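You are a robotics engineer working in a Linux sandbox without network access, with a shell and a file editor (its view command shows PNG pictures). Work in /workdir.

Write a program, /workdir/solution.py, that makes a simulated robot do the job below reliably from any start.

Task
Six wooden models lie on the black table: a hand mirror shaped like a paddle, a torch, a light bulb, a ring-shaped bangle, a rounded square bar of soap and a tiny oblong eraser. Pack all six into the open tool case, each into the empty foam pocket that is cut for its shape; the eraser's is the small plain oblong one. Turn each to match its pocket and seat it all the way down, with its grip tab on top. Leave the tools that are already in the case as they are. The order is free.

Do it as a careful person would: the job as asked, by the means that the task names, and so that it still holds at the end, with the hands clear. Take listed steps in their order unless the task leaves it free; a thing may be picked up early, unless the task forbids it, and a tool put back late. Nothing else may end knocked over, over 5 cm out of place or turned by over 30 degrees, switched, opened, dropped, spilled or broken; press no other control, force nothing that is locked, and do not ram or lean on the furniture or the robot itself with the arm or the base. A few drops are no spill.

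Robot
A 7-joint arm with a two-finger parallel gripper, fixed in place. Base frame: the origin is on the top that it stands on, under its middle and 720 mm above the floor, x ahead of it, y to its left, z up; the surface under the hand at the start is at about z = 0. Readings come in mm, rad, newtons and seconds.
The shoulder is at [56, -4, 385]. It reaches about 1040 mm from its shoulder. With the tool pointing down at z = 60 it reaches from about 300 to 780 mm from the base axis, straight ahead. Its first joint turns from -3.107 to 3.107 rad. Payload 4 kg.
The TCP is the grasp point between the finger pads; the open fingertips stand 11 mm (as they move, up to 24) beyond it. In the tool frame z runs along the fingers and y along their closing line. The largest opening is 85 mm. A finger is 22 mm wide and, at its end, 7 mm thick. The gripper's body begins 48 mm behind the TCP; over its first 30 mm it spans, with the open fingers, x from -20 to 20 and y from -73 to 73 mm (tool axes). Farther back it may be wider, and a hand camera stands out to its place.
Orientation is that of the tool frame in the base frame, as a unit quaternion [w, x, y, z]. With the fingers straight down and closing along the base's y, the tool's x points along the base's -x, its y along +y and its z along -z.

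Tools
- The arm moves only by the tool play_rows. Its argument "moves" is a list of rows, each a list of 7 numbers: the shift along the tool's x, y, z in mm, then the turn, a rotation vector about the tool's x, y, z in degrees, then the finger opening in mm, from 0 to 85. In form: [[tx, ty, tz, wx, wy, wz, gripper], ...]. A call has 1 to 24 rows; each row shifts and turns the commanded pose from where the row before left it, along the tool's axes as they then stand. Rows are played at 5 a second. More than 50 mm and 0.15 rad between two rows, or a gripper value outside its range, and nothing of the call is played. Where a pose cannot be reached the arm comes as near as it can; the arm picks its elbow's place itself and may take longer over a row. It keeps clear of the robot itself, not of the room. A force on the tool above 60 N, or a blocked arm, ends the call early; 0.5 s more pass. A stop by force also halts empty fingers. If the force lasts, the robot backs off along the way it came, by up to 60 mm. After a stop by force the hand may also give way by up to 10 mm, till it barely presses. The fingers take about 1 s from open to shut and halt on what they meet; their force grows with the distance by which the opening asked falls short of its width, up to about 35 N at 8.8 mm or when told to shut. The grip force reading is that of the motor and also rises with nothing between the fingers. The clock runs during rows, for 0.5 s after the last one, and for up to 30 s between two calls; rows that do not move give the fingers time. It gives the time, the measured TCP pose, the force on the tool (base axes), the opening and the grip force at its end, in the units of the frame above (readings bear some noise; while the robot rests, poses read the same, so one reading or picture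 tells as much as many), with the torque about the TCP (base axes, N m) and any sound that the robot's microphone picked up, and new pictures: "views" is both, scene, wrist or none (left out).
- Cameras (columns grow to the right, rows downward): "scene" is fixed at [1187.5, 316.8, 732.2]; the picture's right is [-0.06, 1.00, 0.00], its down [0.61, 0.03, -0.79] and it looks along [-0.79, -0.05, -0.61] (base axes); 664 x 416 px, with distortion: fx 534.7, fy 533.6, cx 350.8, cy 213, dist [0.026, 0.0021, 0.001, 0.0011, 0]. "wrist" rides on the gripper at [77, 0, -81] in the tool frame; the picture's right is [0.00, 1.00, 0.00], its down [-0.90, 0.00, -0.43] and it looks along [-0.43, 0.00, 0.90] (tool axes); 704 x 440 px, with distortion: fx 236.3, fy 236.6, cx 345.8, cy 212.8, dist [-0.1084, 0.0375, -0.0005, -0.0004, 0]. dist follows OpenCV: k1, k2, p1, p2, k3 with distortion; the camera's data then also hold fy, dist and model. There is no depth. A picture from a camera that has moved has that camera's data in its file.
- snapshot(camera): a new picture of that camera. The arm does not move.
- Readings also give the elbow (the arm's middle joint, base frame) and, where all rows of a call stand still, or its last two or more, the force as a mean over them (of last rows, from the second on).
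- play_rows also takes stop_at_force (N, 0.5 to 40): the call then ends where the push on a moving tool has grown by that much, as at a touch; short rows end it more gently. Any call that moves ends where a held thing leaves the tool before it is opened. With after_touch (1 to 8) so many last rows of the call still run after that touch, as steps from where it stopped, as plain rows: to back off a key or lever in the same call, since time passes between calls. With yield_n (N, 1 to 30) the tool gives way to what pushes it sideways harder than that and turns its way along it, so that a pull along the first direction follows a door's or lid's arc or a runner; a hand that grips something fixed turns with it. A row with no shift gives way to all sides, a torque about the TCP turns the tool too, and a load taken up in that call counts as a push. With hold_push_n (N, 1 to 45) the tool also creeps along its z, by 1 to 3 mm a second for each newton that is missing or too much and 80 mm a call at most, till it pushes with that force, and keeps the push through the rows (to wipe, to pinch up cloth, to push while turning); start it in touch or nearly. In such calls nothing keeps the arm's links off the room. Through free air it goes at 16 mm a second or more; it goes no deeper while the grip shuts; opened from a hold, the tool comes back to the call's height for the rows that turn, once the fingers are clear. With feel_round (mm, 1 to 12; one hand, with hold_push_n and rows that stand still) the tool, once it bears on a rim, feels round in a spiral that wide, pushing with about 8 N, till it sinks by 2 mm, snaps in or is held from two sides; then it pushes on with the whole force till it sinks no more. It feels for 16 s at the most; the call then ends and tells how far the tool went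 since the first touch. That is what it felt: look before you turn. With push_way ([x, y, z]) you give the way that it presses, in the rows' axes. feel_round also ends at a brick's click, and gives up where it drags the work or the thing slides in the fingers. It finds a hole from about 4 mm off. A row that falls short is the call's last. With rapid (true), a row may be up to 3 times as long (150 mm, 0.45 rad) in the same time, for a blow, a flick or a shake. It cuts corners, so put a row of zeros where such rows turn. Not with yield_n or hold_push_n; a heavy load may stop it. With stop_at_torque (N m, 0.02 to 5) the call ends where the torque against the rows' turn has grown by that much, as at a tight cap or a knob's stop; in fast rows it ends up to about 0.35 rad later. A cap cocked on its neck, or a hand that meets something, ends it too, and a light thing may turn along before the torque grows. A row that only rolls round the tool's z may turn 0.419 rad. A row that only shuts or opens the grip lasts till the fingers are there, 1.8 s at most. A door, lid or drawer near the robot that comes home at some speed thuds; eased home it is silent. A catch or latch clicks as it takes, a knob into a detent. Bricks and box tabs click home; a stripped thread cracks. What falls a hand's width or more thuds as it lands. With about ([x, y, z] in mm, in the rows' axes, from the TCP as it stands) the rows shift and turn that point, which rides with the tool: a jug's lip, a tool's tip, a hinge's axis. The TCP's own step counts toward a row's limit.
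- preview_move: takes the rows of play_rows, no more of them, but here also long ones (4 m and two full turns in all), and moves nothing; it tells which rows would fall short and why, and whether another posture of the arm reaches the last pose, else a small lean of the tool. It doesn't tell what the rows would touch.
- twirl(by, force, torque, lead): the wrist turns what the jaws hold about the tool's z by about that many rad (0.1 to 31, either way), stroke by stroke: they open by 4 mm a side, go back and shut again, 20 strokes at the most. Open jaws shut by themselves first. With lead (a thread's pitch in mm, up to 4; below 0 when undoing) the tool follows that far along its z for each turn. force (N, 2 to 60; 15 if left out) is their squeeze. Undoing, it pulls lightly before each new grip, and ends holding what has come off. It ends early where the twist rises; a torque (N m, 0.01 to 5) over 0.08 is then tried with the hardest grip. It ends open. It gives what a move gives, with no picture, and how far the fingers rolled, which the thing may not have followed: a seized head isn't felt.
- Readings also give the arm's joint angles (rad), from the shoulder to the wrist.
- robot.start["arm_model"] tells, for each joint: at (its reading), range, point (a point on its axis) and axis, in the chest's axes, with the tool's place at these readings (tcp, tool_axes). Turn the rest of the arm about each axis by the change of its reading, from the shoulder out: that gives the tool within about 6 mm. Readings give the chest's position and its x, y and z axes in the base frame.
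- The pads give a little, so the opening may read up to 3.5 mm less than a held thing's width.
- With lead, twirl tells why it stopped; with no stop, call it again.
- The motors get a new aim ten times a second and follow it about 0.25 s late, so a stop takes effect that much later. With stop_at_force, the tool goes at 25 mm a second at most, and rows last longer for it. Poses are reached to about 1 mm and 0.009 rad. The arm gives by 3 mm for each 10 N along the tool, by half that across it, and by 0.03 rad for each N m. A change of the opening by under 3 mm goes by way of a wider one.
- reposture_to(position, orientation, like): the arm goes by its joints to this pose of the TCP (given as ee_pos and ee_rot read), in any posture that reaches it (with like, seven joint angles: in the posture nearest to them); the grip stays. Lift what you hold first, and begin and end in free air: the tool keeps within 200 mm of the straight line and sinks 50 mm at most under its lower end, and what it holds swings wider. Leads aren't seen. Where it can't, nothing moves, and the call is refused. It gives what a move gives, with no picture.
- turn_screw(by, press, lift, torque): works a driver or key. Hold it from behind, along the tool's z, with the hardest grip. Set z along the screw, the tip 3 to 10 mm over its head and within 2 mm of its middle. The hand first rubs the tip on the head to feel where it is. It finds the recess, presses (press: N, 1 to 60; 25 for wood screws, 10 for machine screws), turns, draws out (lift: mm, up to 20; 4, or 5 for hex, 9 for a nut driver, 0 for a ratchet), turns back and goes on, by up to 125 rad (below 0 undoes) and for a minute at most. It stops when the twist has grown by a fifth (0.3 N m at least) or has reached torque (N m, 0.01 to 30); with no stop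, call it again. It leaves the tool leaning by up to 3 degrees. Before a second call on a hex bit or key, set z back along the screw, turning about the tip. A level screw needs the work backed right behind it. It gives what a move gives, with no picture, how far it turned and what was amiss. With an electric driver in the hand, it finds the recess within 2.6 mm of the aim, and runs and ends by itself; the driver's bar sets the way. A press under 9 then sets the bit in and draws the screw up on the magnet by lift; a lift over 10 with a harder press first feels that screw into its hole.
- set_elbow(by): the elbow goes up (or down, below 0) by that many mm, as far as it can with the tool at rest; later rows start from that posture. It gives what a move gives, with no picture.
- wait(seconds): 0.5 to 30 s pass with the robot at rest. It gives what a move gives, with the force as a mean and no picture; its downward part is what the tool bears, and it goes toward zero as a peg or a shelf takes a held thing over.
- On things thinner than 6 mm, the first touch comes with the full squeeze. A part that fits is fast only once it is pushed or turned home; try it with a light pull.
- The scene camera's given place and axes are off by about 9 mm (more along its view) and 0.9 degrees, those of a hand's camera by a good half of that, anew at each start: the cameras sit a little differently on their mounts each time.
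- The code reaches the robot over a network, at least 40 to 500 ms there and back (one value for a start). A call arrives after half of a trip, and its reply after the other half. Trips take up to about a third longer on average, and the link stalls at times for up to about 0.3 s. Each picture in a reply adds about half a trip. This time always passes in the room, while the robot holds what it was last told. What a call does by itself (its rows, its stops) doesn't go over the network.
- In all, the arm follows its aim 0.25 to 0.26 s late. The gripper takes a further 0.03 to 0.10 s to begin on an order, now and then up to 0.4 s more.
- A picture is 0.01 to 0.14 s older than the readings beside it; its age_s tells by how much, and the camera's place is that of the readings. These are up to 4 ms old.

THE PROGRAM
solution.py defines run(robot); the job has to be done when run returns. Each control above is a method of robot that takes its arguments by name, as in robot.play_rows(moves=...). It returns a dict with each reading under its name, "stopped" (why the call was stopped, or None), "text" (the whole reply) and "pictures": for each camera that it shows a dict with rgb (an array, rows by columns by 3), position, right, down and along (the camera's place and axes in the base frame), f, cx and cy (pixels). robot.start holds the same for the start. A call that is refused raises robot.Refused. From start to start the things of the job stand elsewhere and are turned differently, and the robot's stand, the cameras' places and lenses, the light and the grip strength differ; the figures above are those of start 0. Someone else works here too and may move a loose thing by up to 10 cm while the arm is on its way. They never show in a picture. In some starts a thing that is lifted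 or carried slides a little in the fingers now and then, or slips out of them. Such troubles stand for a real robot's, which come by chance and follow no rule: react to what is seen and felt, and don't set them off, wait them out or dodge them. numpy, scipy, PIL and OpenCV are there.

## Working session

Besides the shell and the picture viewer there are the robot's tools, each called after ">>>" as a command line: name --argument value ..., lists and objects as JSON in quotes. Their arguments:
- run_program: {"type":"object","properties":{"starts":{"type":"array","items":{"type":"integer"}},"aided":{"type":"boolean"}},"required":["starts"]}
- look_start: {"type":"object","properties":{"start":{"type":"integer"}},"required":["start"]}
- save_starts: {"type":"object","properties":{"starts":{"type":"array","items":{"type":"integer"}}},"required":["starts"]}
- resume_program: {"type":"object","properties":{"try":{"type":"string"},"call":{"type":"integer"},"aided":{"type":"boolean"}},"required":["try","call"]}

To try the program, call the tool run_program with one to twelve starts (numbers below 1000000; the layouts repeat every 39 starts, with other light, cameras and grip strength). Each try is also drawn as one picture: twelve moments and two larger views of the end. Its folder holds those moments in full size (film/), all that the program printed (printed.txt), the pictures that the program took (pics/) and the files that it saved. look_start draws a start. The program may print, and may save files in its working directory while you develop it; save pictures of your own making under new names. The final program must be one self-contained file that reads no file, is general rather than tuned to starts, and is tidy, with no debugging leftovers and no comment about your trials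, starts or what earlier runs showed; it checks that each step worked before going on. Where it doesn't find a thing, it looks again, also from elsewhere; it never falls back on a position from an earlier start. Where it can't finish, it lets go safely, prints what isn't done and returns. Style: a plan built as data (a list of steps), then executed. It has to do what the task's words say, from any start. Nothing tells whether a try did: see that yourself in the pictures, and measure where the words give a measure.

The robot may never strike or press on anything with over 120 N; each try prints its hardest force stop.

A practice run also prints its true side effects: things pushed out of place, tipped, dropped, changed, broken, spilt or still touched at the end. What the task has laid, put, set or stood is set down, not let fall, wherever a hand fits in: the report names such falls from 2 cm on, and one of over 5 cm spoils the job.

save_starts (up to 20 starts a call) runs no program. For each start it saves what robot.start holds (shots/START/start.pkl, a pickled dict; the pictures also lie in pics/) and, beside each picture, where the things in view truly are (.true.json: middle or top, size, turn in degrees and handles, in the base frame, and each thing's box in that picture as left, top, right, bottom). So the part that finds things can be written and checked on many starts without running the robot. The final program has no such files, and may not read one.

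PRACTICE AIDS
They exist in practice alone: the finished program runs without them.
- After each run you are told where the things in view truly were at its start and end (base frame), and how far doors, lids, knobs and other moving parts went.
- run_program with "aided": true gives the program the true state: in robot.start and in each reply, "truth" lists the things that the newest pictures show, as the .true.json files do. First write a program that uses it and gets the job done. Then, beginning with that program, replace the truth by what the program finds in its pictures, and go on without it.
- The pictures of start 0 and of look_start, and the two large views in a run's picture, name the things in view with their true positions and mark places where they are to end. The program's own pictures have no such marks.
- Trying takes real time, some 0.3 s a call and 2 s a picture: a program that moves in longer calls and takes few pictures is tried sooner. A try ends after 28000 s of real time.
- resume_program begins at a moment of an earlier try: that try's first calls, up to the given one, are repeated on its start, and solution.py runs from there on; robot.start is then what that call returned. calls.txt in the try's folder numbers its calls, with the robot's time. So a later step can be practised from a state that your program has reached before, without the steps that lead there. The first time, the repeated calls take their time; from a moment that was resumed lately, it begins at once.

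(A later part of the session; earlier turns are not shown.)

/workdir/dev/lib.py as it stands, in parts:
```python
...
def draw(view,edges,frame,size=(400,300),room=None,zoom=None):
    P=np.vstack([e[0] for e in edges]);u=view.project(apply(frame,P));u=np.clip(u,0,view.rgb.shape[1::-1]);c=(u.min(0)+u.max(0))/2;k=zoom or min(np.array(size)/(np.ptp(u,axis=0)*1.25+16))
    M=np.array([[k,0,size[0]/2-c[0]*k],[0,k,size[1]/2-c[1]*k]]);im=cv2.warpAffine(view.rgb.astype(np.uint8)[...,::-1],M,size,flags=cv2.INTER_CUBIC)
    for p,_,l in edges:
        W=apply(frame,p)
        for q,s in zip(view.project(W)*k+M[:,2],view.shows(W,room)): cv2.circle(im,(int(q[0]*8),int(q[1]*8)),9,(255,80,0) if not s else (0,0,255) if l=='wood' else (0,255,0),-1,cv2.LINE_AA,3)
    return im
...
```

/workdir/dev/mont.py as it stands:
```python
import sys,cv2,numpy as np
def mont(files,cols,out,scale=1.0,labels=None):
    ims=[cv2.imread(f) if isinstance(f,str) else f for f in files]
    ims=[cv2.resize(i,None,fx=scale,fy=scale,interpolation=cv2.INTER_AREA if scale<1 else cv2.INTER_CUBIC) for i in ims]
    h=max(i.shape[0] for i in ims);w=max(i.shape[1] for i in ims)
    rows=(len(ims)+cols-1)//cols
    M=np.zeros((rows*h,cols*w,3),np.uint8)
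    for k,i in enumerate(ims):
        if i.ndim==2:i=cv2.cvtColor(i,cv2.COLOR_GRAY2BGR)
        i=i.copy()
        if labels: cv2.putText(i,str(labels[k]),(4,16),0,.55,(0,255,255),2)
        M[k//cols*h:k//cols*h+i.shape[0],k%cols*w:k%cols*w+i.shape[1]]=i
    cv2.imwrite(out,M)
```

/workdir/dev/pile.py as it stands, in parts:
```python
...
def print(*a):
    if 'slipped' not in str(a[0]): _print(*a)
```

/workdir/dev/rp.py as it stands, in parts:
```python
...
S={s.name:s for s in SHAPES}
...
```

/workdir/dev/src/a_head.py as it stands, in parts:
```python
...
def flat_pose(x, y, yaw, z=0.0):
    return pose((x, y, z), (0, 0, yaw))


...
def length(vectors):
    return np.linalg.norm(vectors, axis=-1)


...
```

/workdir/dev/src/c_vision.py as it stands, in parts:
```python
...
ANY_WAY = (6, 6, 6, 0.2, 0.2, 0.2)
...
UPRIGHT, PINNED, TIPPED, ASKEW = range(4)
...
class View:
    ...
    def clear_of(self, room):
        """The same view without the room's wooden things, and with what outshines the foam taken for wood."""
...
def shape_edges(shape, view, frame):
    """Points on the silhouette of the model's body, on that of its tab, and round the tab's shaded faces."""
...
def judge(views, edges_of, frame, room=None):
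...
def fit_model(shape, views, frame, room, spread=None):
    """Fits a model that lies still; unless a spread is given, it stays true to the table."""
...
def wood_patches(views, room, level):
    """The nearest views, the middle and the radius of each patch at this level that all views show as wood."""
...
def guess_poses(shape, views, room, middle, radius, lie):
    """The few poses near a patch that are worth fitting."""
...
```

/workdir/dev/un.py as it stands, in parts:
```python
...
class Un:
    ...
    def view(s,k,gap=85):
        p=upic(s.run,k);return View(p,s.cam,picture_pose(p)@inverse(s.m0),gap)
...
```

View /workdir/dev/m1.png

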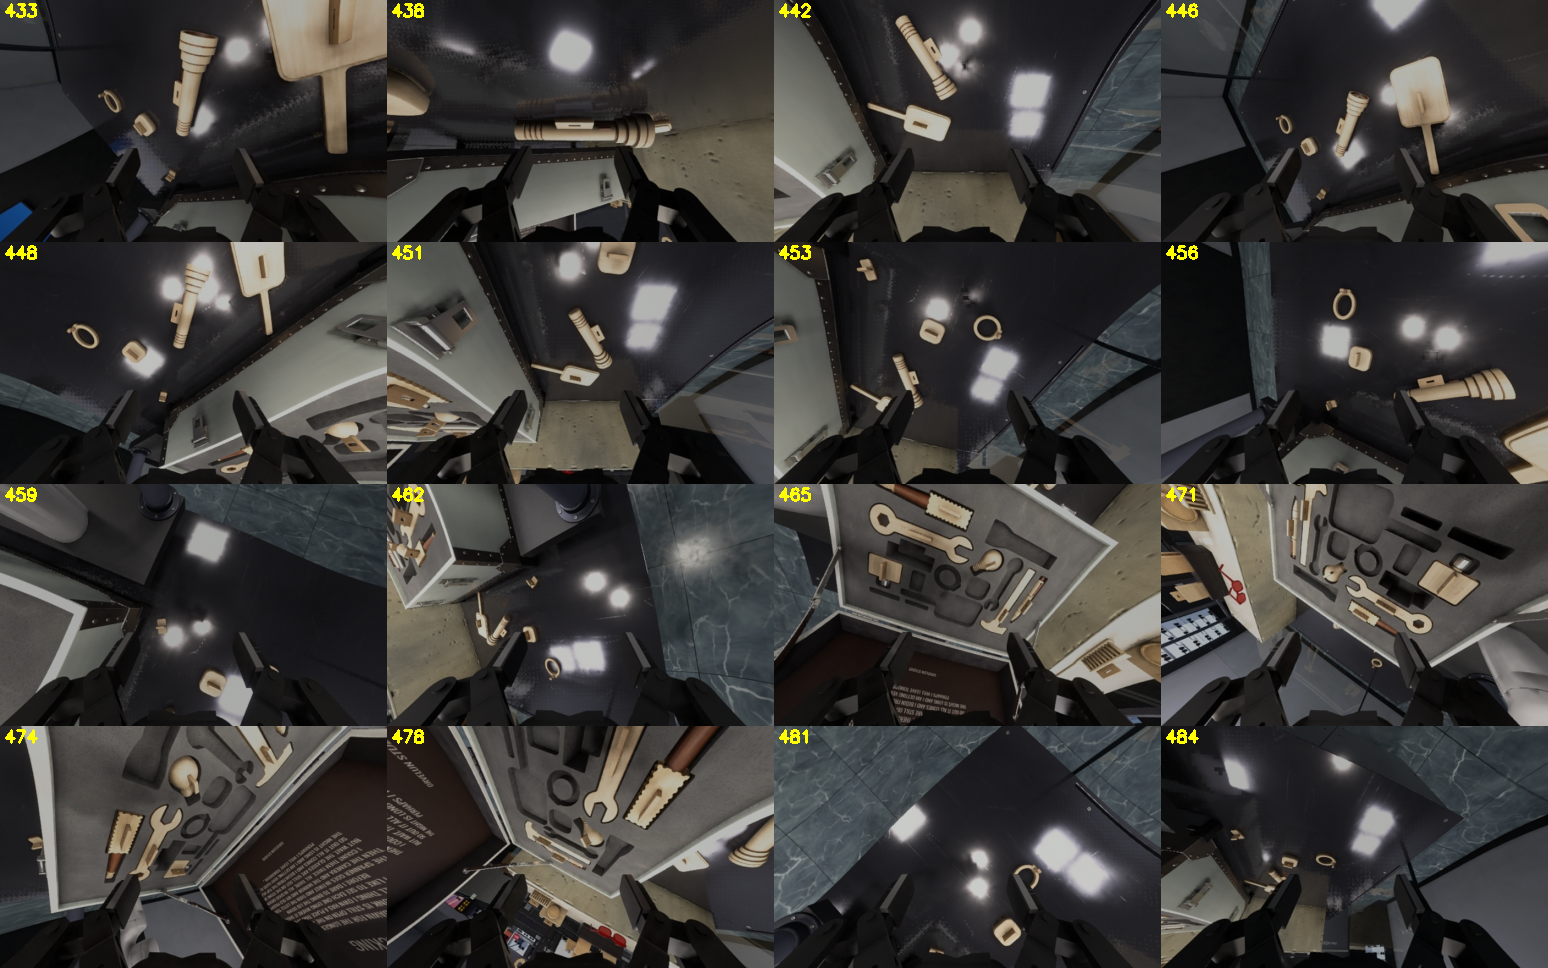

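```bash
cd /workdir/dev; cat src/d_arm.py | sed -n 1,258p | grep -n "class Room" ; awk '/^class Room/,0' src/d_arm.py; grep -n "^TABLE\|^TRESTLE" -A1 src/*.py; cat > t61.py <<'E'
from un import *
from mont import mont
U=Un('041_start3930',(494,-147),0)
room=U.room('bulb');M=S['mirror']
print(U.case)
true=flat_pose(659,332,np.radians(68))
ims=[]
for ks in ((26,32,37,42),(442,446)):
    V=[U.view(k).clear_of(room) for k in ks]
    for v,k in zip(V,ks):
        j=judge([v],partial(shape_edges,M),true,room);print(k,j.score,j.seen)
        ims.append(draw(v,shape_edges(M,v,true),true,(500,400),room))
    f=fit_model(M,V,true,room);print('fit',f.score,f.seen,err(f.frame,true))
    f=fit_model(M,V,true,room,ANY_WAY);print('fit any',f.score,f.seen,err(f.frame,true))
    for near,mid,rad in wood_patches(V,room,0):
        print('patch',mid,rad)
        if length(mid-true[:3,3])<150:
            for g in guess_poses(M,near[:2],room,mid,rad,UPRIGHT): print('   ',err(g,true),fit_model(M,near,g,room).score)
mont(ims,3,'m1.png')
E
python t61.py
```

```text
58:class Room:
class Room:
    """Where the case and the models are, and how far points lie from all that must not be hit."""

    def __init__(self, case, models=(), doubt=0):
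        self.case, self.models = case, dict(models)
        self.doubt = doubt      # how far the case may be from where it is thought to be

    @property
    def table(self):
        """The case's frame, set level on the table."""
        return flat_pose(*self.case[:2, 3], yaw_of(self.case))

    def without(self, *shapes):
        return Room(self.case, {shape: frame for shape, frame in self.models.items() if shape not in shapes})

    def move_case(self, case):
        """Gives the case a new pose; what lies in it goes along."""
        motion, self.case = case @ inverse(self.case), case
        self.models.update({shape: motion @ frame for shape, frame in self.models.items() if frame[2, 3] > 100})

    def from_things(self, points):
        local = apply(inverse(self.case), points)
        return np.min([box_distance(points, *STAND), rod_distance(points, *POST)]
                      + [box_distance(local, *box) - self.doubt for box in CASE_BOXES]
                      + [rod_distance(local, *rod) - self.doubt for rod in CASE_STAYS]
                      + [shape.distance(apply(inverse(frame), points)) for shape, frame in self.models.items()],
                      axis=0)

    def from_edges(self, points):
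        """How far points lie inside the table's open edges."""
        local = apply(inverse(self.table), points)
        return np.minimum(local[..., 0] - TABLE[0][0], TABLE[1][1] - local[..., 1])

    def clearance(self, tools, balls):
        """For each tool pose, the least distance of the balls from the things, table and column."""
        points = carry(tools, balls[:, :3])
        distances = np.min([self.from_things(points), points[..., 2], rod_distance(points, *COLUMN)], axis=0)
        return (distances - balls[:, 3]).min(1)

    def hides(self, eye, points):
        """Which points are hidden from an eye: on the table by the case or stand, in a pocket by the foam."""
        behind = False
        for frame, box in ((np.eye(4), STAND), (inverse(self.case), CASE_BODY)):
            origin, ends = apply(frame, eye), apply(frame, points)
            rays = ends - origin + 1e-9
            crossings = [(np.array(corner) - origin) / rays for corner in box]
            enters, leaves = np.minimum(*crossings).max(-1), np.maximum(*crossings).min(-1)
            behind = behind | (enters < leaves) & (enters < 1) & (leaves > 0)
        on_foam = origin + rays * (FOAM_TOP - origin[..., 2:]) / rays[..., 2:]
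        sunk = (ends[..., 2] < FOAM_TOP - 2) & ~over_pocket(on_foam)
        return behind & ((box_distance(ends, *CASE_BODY) > 0) | sunk)

    def level_under(self, point):
        """The height of the foam or of the table, whichever lies under a point."""
        x, y, _ = apply(inverse(self.case), point)
        in_case = point[2] > 100 and box_distance(np.array([x, y, 100]), *CASE_BODY) < 0
        return apply(self.case, (x, y, FOAM_TOP))[2] if in_case else 0

    def pinch(self, shape, frame):
        """The points of a model that are caught between the case and its trestle."""
        points = apply(frame, shape.cloud)
        on_trestle = abs(points[:, 2].min() - TRESTLE_TOP) < 12
        return points[on_trestle & (box_distance(apply(inverse(self.table), points), *CASE_BODY) < 0)]

    def pins(self, shape, frame):
        return len(self.pinch(shape, frame)) > 0

    def way_free(self, shape, frame):
        """The direction in which a pinned model is pulled out by its tab."""
        return unit(((frame @ shape.tab)[:3, 3] - self.pinch(shape, frame).mean(0)) * (1, 1, 0))

    def is_seated(self, shape):
        """Whether a model was last seen all the way down in its pocket, tab on top."""
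        if shape not in self.models:
            return False
        frame = inverse(self.case) @ self.models[shape]
        spine = [*(shape.corners[[shape.corners[:, 0].argmin(), shape.corners[:, 0].argmax()]] * (1, 0, 1)),
                 shape.tab[:3, 3]]
        points = shape.corners if shape.axle is None else spine
        sunk = np.abs(apply(frame, points) - apply(shape.seat, points))[:, 2].max() < 6.5
        placed = any(np.less(difference(frame, seat), (7.5, 0.17)).all() for seat in shape.seats)
        return sunk and placed and tilt_of(frame) < 0.15

    def is_covered(self, shape):
        """Whether a stray model lies over this model's pocket."""
        rim = apply(self.case, foam_edges([pocket_outline(shape)], None)[0] + (0, 0, 5))
        return any(other.distance(apply(inverse(frame), rim)).min() < 0 for other, frame in self.models.items()
                   if other is not shape and not self.is_seated(other))


@cache
def pocket_map():
    """The pockets without a tool, at one cell a mm, with the case's origin in the middle."""
    cells = np.zeros((600, 600), np.uint8)
    for outline in [*OTHER_POCKETS, *map(pocket_outline, SHAPES)]:
        fill(cells, outline + 300)
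    return cells


def over_pocket(points):
    """Which points, in the case's frame, lie within the outline of such a pocket."""
    cells = np.clip(np.round(points) + 300, 0, 599).astype(int)
    return pocket_map()[cells[..., 1], cells[..., 0]] > 0


def axis_turns(axis, angles):
    cross = np.cross(np.eye(3), axis)
    angles = np.asarray(angles)[:, None, None]
    return np.eye(3) + np.sin(angles) * cross + (1 - np.cos(angles)) * (cross @ cross)


class Kinematics:
    """The arm's geometry; every method works on many postures at once."""

    SWIVELS = (0, 0.35, -0.35, 0.7, -0.7, 1.1, -1.1)
    LINK_RADII = np.array([60, 52, 52, 60, 72, 58, 48, 48, 54, 62])
    POST_ROOM = np.array([118, 95, 95, 95, 95, 95])     # that the robot keeps between forearm and post

    def __init__(self, start):
        model = start["arm_model"]
        chest = pose(start["chest position"], np.array(start["chest axes"]).T)
        self.zero = np.array(model["at"])
        self.low, self.high = np.array(model["range"]).T
        self.low[3] = max(self.low[3], 0.2)     # an arm that is stretched out follows rows badly
        self.points = apply(chest, model["point"])
        self.axes = unit(np.array(model["axis"]) @ chest[:3, :3].T)
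        self.tool = chest @ pose(model["tcp"], np.array(model["tool_axes"]).T)
        tools, points, _ = self.forward(np.zeros((1, 7)))
        self.upright = tools[0, :3, :3]
        self.shoulder = np.array([*points[0, 0, :2], points[0, 1, 2]])
        self.upper, self.fore, self.hand = np.diff([*points[0, 1::2, 2], tools[0, 2, 3]])

    def forward(self, joints):
        """Tool poses, and a point on each joint's axis with that axis."""
        turn, shift = np.tile(np.eye(3), (len(joints), 1, 1)), np.zeros((len(joints), 3))
        points, axes = [], []
        for point, axis, angles in zip(self.points, self.axes, (joints - self.zero).T):
            points.append(shift + turn @ point)
            axes.append(turn @ axis)
            turn = turn @ axis_turns(axis, angles)
            shift = points[-1] - turn @ point
        frames = np.tile(np.eye(4), (len(joints), 1, 1))
        frames[:, :3, :3], frames[:, :3, 3] = turn, shift
        return frames @ self.tool, np.stack(points, 1), np.stack(axes, 1)

    def follow(self, joints, targets, rounds=6):
        """The nearby postures that reach the targets, and whether they do."""
        for count in range(rounds + 1):
            tools, points, axes = self.forward(joints)
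            twist = 0.5 * np.cross(tools[:, :3, :3], targets[..., :3, :3], axis=-2).sum(-1)
            error = np.hstack([targets[..., :3, 3] - tools[:, :3, 3], 300 * twist])
            if count == rounds:
                return joints, length(error) < 1
            rates = np.concatenate([np.cross(axes, tools[:, None, :3, 3] - points), 300 * axes], 2)
            gram = rates.transpose(0, 2, 1) @ rates + 25 * np.eye(6)
            step = (rates @ np.linalg.solve(gram, error[..., None]))[..., 0]
            joints = joints + step / np.maximum(1, np.abs(step).max(1, keepdims=True) / 0.5)

    def postures(self, targets):
        """Elbow-up postures for the targets, and the index of the target that each reaches."""
        index = np.repeat(np.arange(len(targets)), 2 * len(self.SWIVELS))
        q3, flip = np.tile(list(itertools.product(self.SWIVELS, (1, -1))), (len(targets), 1)).T
        goals = np.asarray(targets)[index]
        wrist = goals[:, :3, 3] - self.hand * goals[:, :3, 2] - self.shoulder
        bend = (length(wrist) ** 2 - self.upper ** 2 - self.fore ** 2) / (2 * self.upper * self.fore)
        q4 = np.arccos(np.clip(bend, -1, 1))
        ahead, aside = self.fore * np.sin(q4) * np.array([np.cos(q3), -np.sin(q3)])
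        reach = np.sqrt(np.maximum(length(wrist[:, :2]) ** 2 - aside ** 2, 1))
        q2 = np.arctan2(reach, wrist[:, 2]) - np.arctan2(ahead, self.upper + self.fore * np.cos(q4))
        q1 = np.arctan2(wrist[:, 1], wrist[:, 0]) - np.arctan2(aside, reach)
        _, y, z = np.eye(3)
        forearm = axis_turns(z, q1) @ axis_turns(y, q2) @ axis_turns(z, -q3) @ axis_turns(y, q4)
        rest = forearm.transpose(0, 2, 1) @ goals[:, :3, :3] @ self.upright.T
        q5 = -np.arctan2(flip * rest[:, 1, 2], flip * rest[:, 0, 2])
        q6 = flip * np.arccos(np.clip(rest[:, 2, 2], -1, 1))
        q7 = -np.arctan2(flip * rest[:, 2, 1], -flip * rest[:, 2, 0])
        joints = np.stack([q1, q2, q3, q4, q5, q6, q7], 1)
        near = (bend < 1) & (self.slack(joints) > -0.05)
        joints, good = self.follow(joints[near], goals[near], 4)
        good &= self.slack(joints) > 0.03
        return joints[good], index[near][good]

    def slack(self, joints):
        """How far the nearest joint is from its end."""
        return np.minimum(joints - self.low, self.high - joints).min(-1)

    def strain(self, joints):
        """A cost that grows near the joints' ends, near singular postures and with a swung elbow."""
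        room = np.minimum(joints - self.low, self.high - joints)
        return (8 * (np.maximum(0.5 - room, 0) ** 2).sum(1) + 0.3 * joints[:, 2] ** 2
                + 8 * np.maximum(0.4 - np.abs(joints[:, 5]), 0) ** 2)

    def link_clearance(self, joints, room):
        """The least distance of the upper arm, forearm and wrist from the room."""
        _, points, _ = self.forward(joints)
        shares = np.linspace(0.2, 1, 5)[:, None]
        links = np.concatenate([points[:, [a]] + shares * (points[:, [a + 2]] - points[:, [a]])
                                for a in (1, 3)], 1)
        clearance = (np.minimum(room.from_things(links), links[..., 2]) - self.LINK_RADII).min(1)
        return np.minimum(clearance, (rod_distance(links[:, 4:], *POST) - self.POST_ROOM).min(1))

src/d_arm.py:9:TABLE = ((-650, -300), (400, 990))
src/d_arm.py:10:TRESTLE_TOP = 49
src/d_arm.py-11-CASE_BODY = ((-330, -236, 48), (354, 272, 222))
--
src/f_job.py:83:TABLE_SPOTS = [(60, 560, 0), (-40, 430, 0), (-250, 580, 0), (-470, 330, 0)]
src/f_job.py-84-OUTER_SPOTS = [(-520, 650, 0), (-500, 120, 0), (-200, 780, 0), (180, 760, 0), (240, 380, 0), (-200, 330, 0)]
[[  1.    -0.01   0.   500.73]
 [  0.01   1.     0.   -51.38]
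 [ -0.    -0.     1.     0.93]
 [  0.     0.     0.     1.  ]]
26 0.5179307809688426 0.9705882352941176
32 0.2815628151364151 1.0
37 0.0 0.0
42 0.0 0.0
fit 0.511244990467274 0.57421875 [ 3.18 -3.32 -0.01  0.    0.01  0.51]
fit any 0.522979569116269 0.5988593155893536 [ 2.82 -0.14 -3.18 10.57  1.29  2.24]
patch [635.58 267.76   0.  ] 61.500091552734375
patch [202.06 268.65   0.  ] 18.7950496673584
patch [312.43 344.57   0.  ] 37.259334564208984
patch [627.09 386.19   0.  ] 36.52748107910156
patch [696.25 367.27   0.  ] 19.20949363708496
patch [288.34 449.79   0.  ] 32.218650817871094
patch [224.91 587.21   0.  ] 38.59580612182617
patch [575.01 696.27   0.  ] 119.97195434570312
442 0.44665550562322526 1.0
446 0.32869750360845235 1.0
fit 0.6784227986179167 1.0 [ 0.83 -2.13  0.21 -0.01  0.03  0.72]
fit any 0.6859261717201084 1.0 [ 0.97 -2.21  1.13 -1.48 -0.17  0.78]
patch [629.7  252.71   0.  ] 46.208866119384766
patch [196.07 267.1    0.  ] 34.20536422729492
patch [625.81 360.68   0.  ] 24.046918869018555
patch [688.78 364.2    0.  ] 24.41832733154297
    [ 0.82 -1.6   0.    0.    0.   -0.5 ] 0.6781922592373663
patch [420.19 373.97   0.  ] 25.807085037231445
patch [467.38 427.43   0.  ] 24.97437286376953
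patch [283.68 447.36   0.  ] 41.2564697265625
patch [532.59 443.14   0.  ] 48.65184020996094
patch [218.87 591.3    0.  ] 53.26593780517578
```

View /workdir/dev/m1.png

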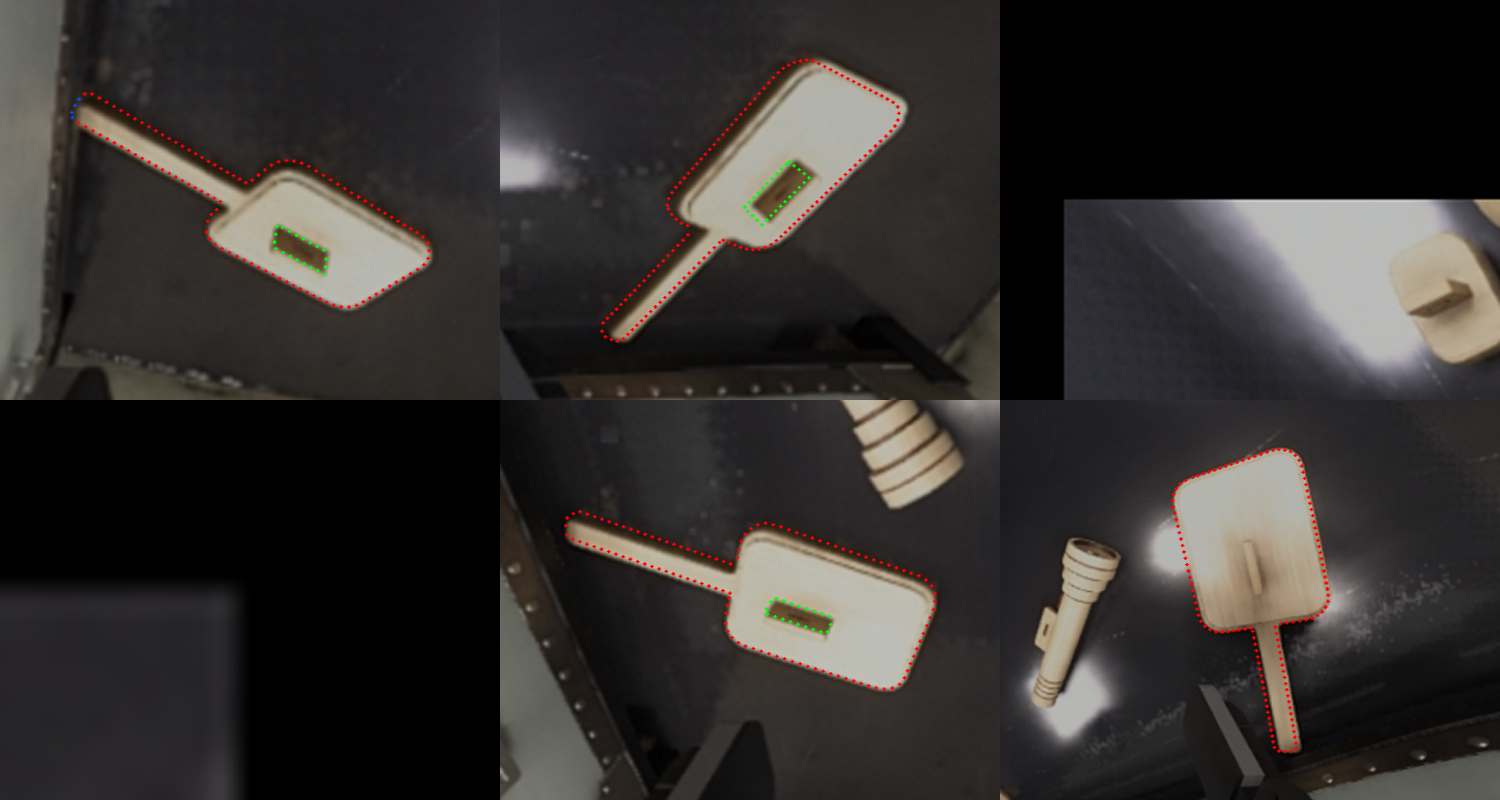

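```bash
cd /workdir/dev; nproc; cat > t62.py <<'E'
import glob,cv2,numpy as np,os
np.set_printoptions(linewidth=220)
R=[]
for d in sorted(glob.glob('../runs/03[3-6]_start*')+glob.glob('../runs/04[01]_start*')):
    fs=sorted(glob.glob(d+'/pics/*_wrist.png'),key=lambda f:int(os.path.basename(f).split('_')[0]))[:50]
    if len(fs)<20: continue
    W=[];Mn=[]
    for f in fs:
        im=cv2.imread(f)[...,2];W.append(np.percentile(cv2.blur(im,(3,3)),99.9));Mn.append(im.mean())
    W=np.array(W);R.append((np.median(W),d[8:],W[:10].astype(int),np.percentile(W,[0,10,50,90,100]).astype(int),int(np.mean(Mn[2:6]))))
for r in sorted(R,key=lambda r:r[0]): print(*r[1:])
E
python t62.py | awk 'NR<=22 || NR%4==0'
```

```text
2
041_start3930 [183 204 185 183 197 182 190 184 180 186] [177 181 188 198 204] 69
041_start3941 [245 231 239 230 226 242 229 251 228 247] [208 215 230 244 251] 89
035_start3931 [242 223 252 247 237 211 224 236 239 236] [211 223 238 250 255] 92
041_start3932 [238 244 235 253 254 241 240 248 243 240] [208 223 239 254 255] 89
036_start3904 [255 247 237 251 240 237 232 240 241 222] [215 228 241 253 255] 80
033_start343 [252 251 255 236 244 245 251 242 232 245] [213 232 244 253 255] 97
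036_start3913 [225 245 255 242 236 250 235 241 232 228] [223 230 244 255 255] 93
041_start3933 [232 255 238 255 240 223 250 243 245 242] [223 235 244 255 255] 89
041_start3934 [255 255 234 254 242 247 255 220 231 251] [220 234 244 255 255] 88
035_start3924 [241 255 249 254 234 236 255 255 251 253] [213 234 246 255 255] 86
040_start3922 [252 255 251 246 241 240 249 255 233 248] [232 235 248 255 255] 92
041_start3940 [249 253 237 255 248 253 247 255 247 247] [225 229 248 255 255] 96
034_start499 [251 249 255 249 248 248 248 255 239 251] [230 234 249 255 255] 100
034_start382 [255 245 249 250 248 231 252 255 247 255] [228 237 250 255 255] 88
036_start3908 [255 255 254 244 243 255 255 248 255 248] [224 237 251 255 255] 91
035_start3929 [255 238 244 244 242 241 255 247 242 244] [227 240 252 255 255] 90
036_start3901 [236 255 255 255 255 255 255 253 252 237] [232 241 253 255 255] 97
036_start3910 [255 246 242 250 255 247 250 245 255 255] [234 239 253 255 255] 98
035_start3921 [243 252 248 255 255 243 244 255 255 254] [235 242 254 255 255] 97
040_start3920 [255 255 255 241 231 255 249 248 252 254] [224 242 254 255 255] 93
033_start421 [255 255 255 255 255 255 255 255 255 255] [243 255 255 255 255] 109
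033_start460 [255 255 255 255 255 255 255 255 255 255] [231 250 255 255 255] 100
034_start265 [255 255 255 249 255 250 231 255 224 255] [224 236 255 255 255] 93
035_start3903 [244 255 251 251 246 255 255 255 242 255] [234 243 255 255 255] 92
035_start3915 [255 247 246 255 243 253 255 255 255 255] [239 244 255 255 255] 88
036_start3905 [255 255 255 255 255 255 255 250 255 255] [250 253 255 255 255] 100
036_start3916 [242 255 255 255 255 255 255 255 255 255] [241 254 255 255 255] 103
040_start3923 [255 255 255 255 255 255 251 255 252 255] [243 251 255 255 255] 104
041_start3935 [255 255 255 255 255 255 255 255 254 252] [247 254 255 255 255] 100
041_start3939 [247 255 255 255 255 255 254 255 245 255] [235 246 255 255 255] 98
```

>>> save_starts --starts '[7800,7801,7802,7803,7804,7805,7806,7807,7808,7809,7810,7811,7812,7813,7814,7815,7816,7817,7818,7819]'

```text
shots/7800: start.pkl, pics/000_scene.true.json, pics/000_wrist.true.json
shots/7801: start.pkl, pics/000_scene.true.json, pics/000_wrist.true.json
shots/7802: start.pkl, pics/000_scene.true.json, pics/000_wrist.true.json
shots/7803: start.pkl, pics/000_scene.true.json, pics/000_wrist.true.json
shots/7804: start.pkl, pics/000_scene.true.json, pics/000_wrist.true.json
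shots/7805: start.pkl, pics/000_scene.true.json, pics/000_wrist.true.json
shots/7806: start.pkl, pics/000_scene.true.json, pics/000_wrist.true.json
shots/7807: start.pkl, pics/000_scene.true.json, pics/000_wrist.true.json
shots/7808: start.pkl, pics/000_scene.true.json, pics/000_wrist.true.json
shots/7809: start.pkl, pics/000_scene.true.json, pics/000_wrist.true.json
shots/7810: start.pkl, pics/000_scene.true.json, pics/000_wrist.true.json
shots/7811: start.pkl, pics/000_scene.true.json, pics/000_wrist.true.json
shots/7812: start.pkl, pics/000_scene.true.json, pics/000_wrist.true.json
shots/7813: start.pkl, pics/000_scene.true.json, pics/000_wrist.true.json
shots/7814: start.pkl, pics/000_scene.true.json, pics/000_wrist.true.json
shots/7815: start.pkl, pics/000_scene.true.json, pics/000_wrist.true.json
shots/7816: start.pkl, pics/000_scene.true.json, pics/000_wrist.true.json
shots/7817: start.pkl, pics/000_scene.true.json, pics/000_wrist.true.json
shots/7818: start.pkl, pics/000_scene.true.json, pics/000_wrist.true.json
shots/7819: start.pkl, pics/000_scene.true.json, pics/000_wrist.true.json
```

>>> save_starts --starts '[7820,7821,7822,7823,7824,7825,7826,7827,7828,7829,7830,7831,7832,7833,7834,7835,7836,7837,7838,7839]'

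```text
shots/7820: start.pkl, pics/000_scene.true.json, pics/000_wrist.true.json
shots/7821: start.pkl, pics/000_scene.true.json, pics/000_wrist.true.json
shots/7822: start.pkl, pics/000_scene.true.json, pics/000_wrist.true.json
shots/7823: start.pkl, pics/000_scene.true.json, pics/000_wrist.true.json
shots/7824: start.pkl, pics/000_scene.true.json, pics/000_wrist.true.json
shots/7825: start.pkl, pics/000_scene.true.json, pics/000_wrist.true.json
shots/7826: start.pkl, pics/000_scene.true.json, pics/000_wrist.true.json
shots/7827: start.pkl, pics/000_scene.true.json, pics/000_wrist.true.json
shots/7828: start.pkl, pics/000_scene.true.json, pics/000_wrist.true.json
shots/7829: start.pkl, pics/000_scene.true.json, pics/000_wrist.true.json
shots/7830: start.pkl, pics/000_scene.true.json, pics/000_wrist.true.json
shots/7831: start.pkl, pics/000_scene.true.json, pics/000_wrist.true.json
shots/7832: start.pkl, pics/000_scene.true.json, pics/000_wrist.true.json
shots/7833: start.pkl, pics/000_scene.true.json, pics/000_wrist.true.json
shots/7834: start.pkl, pics/000_scene.true.json, pics/000_wrist.true.json
shots/7835: start.pkl, pics/000_scene.true.json, pics/000_wrist.true.json
shots/7836: start.pkl, pics/000_scene.true.json, pics/000_wrist.true.json
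shots/7837: start.pkl, pics/000_scene.true.json, pics/000_wrist.true.json
shots/7838: start.pkl, pics/000_scene.true.json, pics/000_wrist.true.json
shots/7839: start.pkl, pics/000_scene.true.json, pics/000_wrist.true.json
```

```bash
cd /workdir/dev; cat > t63.py <<'E'
import glob,cv2,numpy as np,os,sys
R=[]
for d in glob.glob('../shots/*'):
    row=[int(d[9:])]
    for c in ('wrist','scene'):
        im=cv2.imread(d+f'/pics/000_{c}.png').astype(np.float32);b=cv2.blur(im,(3,3))
        w=np.percentile(b.reshape(-1,3),99.9,axis=0)[::-1];g=im.mean(2)
        grain=np.median(np.abs(g-cv2.medianBlur(g,3))[g>30]) if 0 else np.abs(g-cv2.blur(g,(3,3)))[cv2.blur(np.abs(cv2.Laplacian(cv2.GaussianBlur(g,(0,0),2),-1)),(9,9))<.15].mean()
        gr=lambda s:np.percentile(np.hypot(*np.gradient(cv2.GaussianBlur(g,(0,0),s))),99.7)
        row+=[*w,g.mean(),grain,gr(.3)/gr(1.5)]
    R.append(row)
R=np.array(R);np.set_printoptions(suppress=True,precision=2,linewidth=200);print(len(R))
for name,col,sg in (('wrist dim',1,1),('wrist mean low',4,1),('wrist mean high',4,-1),('grain',5,-1),('blur',6,1),('scene dim',7,1),('scene mean high',10,-1)):
    o=np.argsort(sg*R[:,col])[:7];print(name,'median',np.median(R[:,col]).round(2),[(int(R[k,0]),round(float(R[k,col]),2)) for k in o])
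c=R[:,1]/R[:,3];o=np.argsort(c);print('cast',[(int(R[k,0]),round(float(c[k]),2)) for k in [*o[:4],*o[-4:]]])
E
python t63.py
```

```text
102
wrist dim median 255.0 [(3930, 183.33), (7814, 210.44), (6, 225.22), (7812, 226.22), (24, 226.78), (141, 229.0), (4, 231.22)]
wrist mean low median 85.24 [(3930, 59.84), (7814, 61.03), (7812, 65.36), (24, 65.54), (7820, 67.08), (7800, 67.75), (20, 68.36)]
wrist mean high median 85.24 [(7803, 103.83), (26, 103.45), (19, 103.16), (29, 101.74), (10, 99.63), (37, 98.09), (70, 97.5)]
grain median 0.52 [(7831, 0.62), (7814, 0.6), (7816, 0.6), (7826, 0.6), (7809, 0.6), (85, 0.6), (30, 0.59)]
blur median 1.92 [(31, 1.5), (5, 1.55), (7811, 1.57), (4, 1.6), (7817, 1.61), (27, 1.62), (90, 1.62)]
scene dim median 255.0 [(94, 207.78), (7811, 216.44), (7802, 219.67), (2, 224.11), (11, 224.22), (7814, 225.11), (7825, 226.11)]
scene mean high median 87.84 [(36, 135.8), (9, 122.99), (7819, 114.25), (7836, 111.91), (172, 110.98), (100, 107.56), (7822, 106.46)]
cast [(34, 0.94), (4, 0.94), (5, 0.95), (32, 0.97), (7823, 1.06), (99, 1.06), (7835, 1.07), (6, 1.09)]
```

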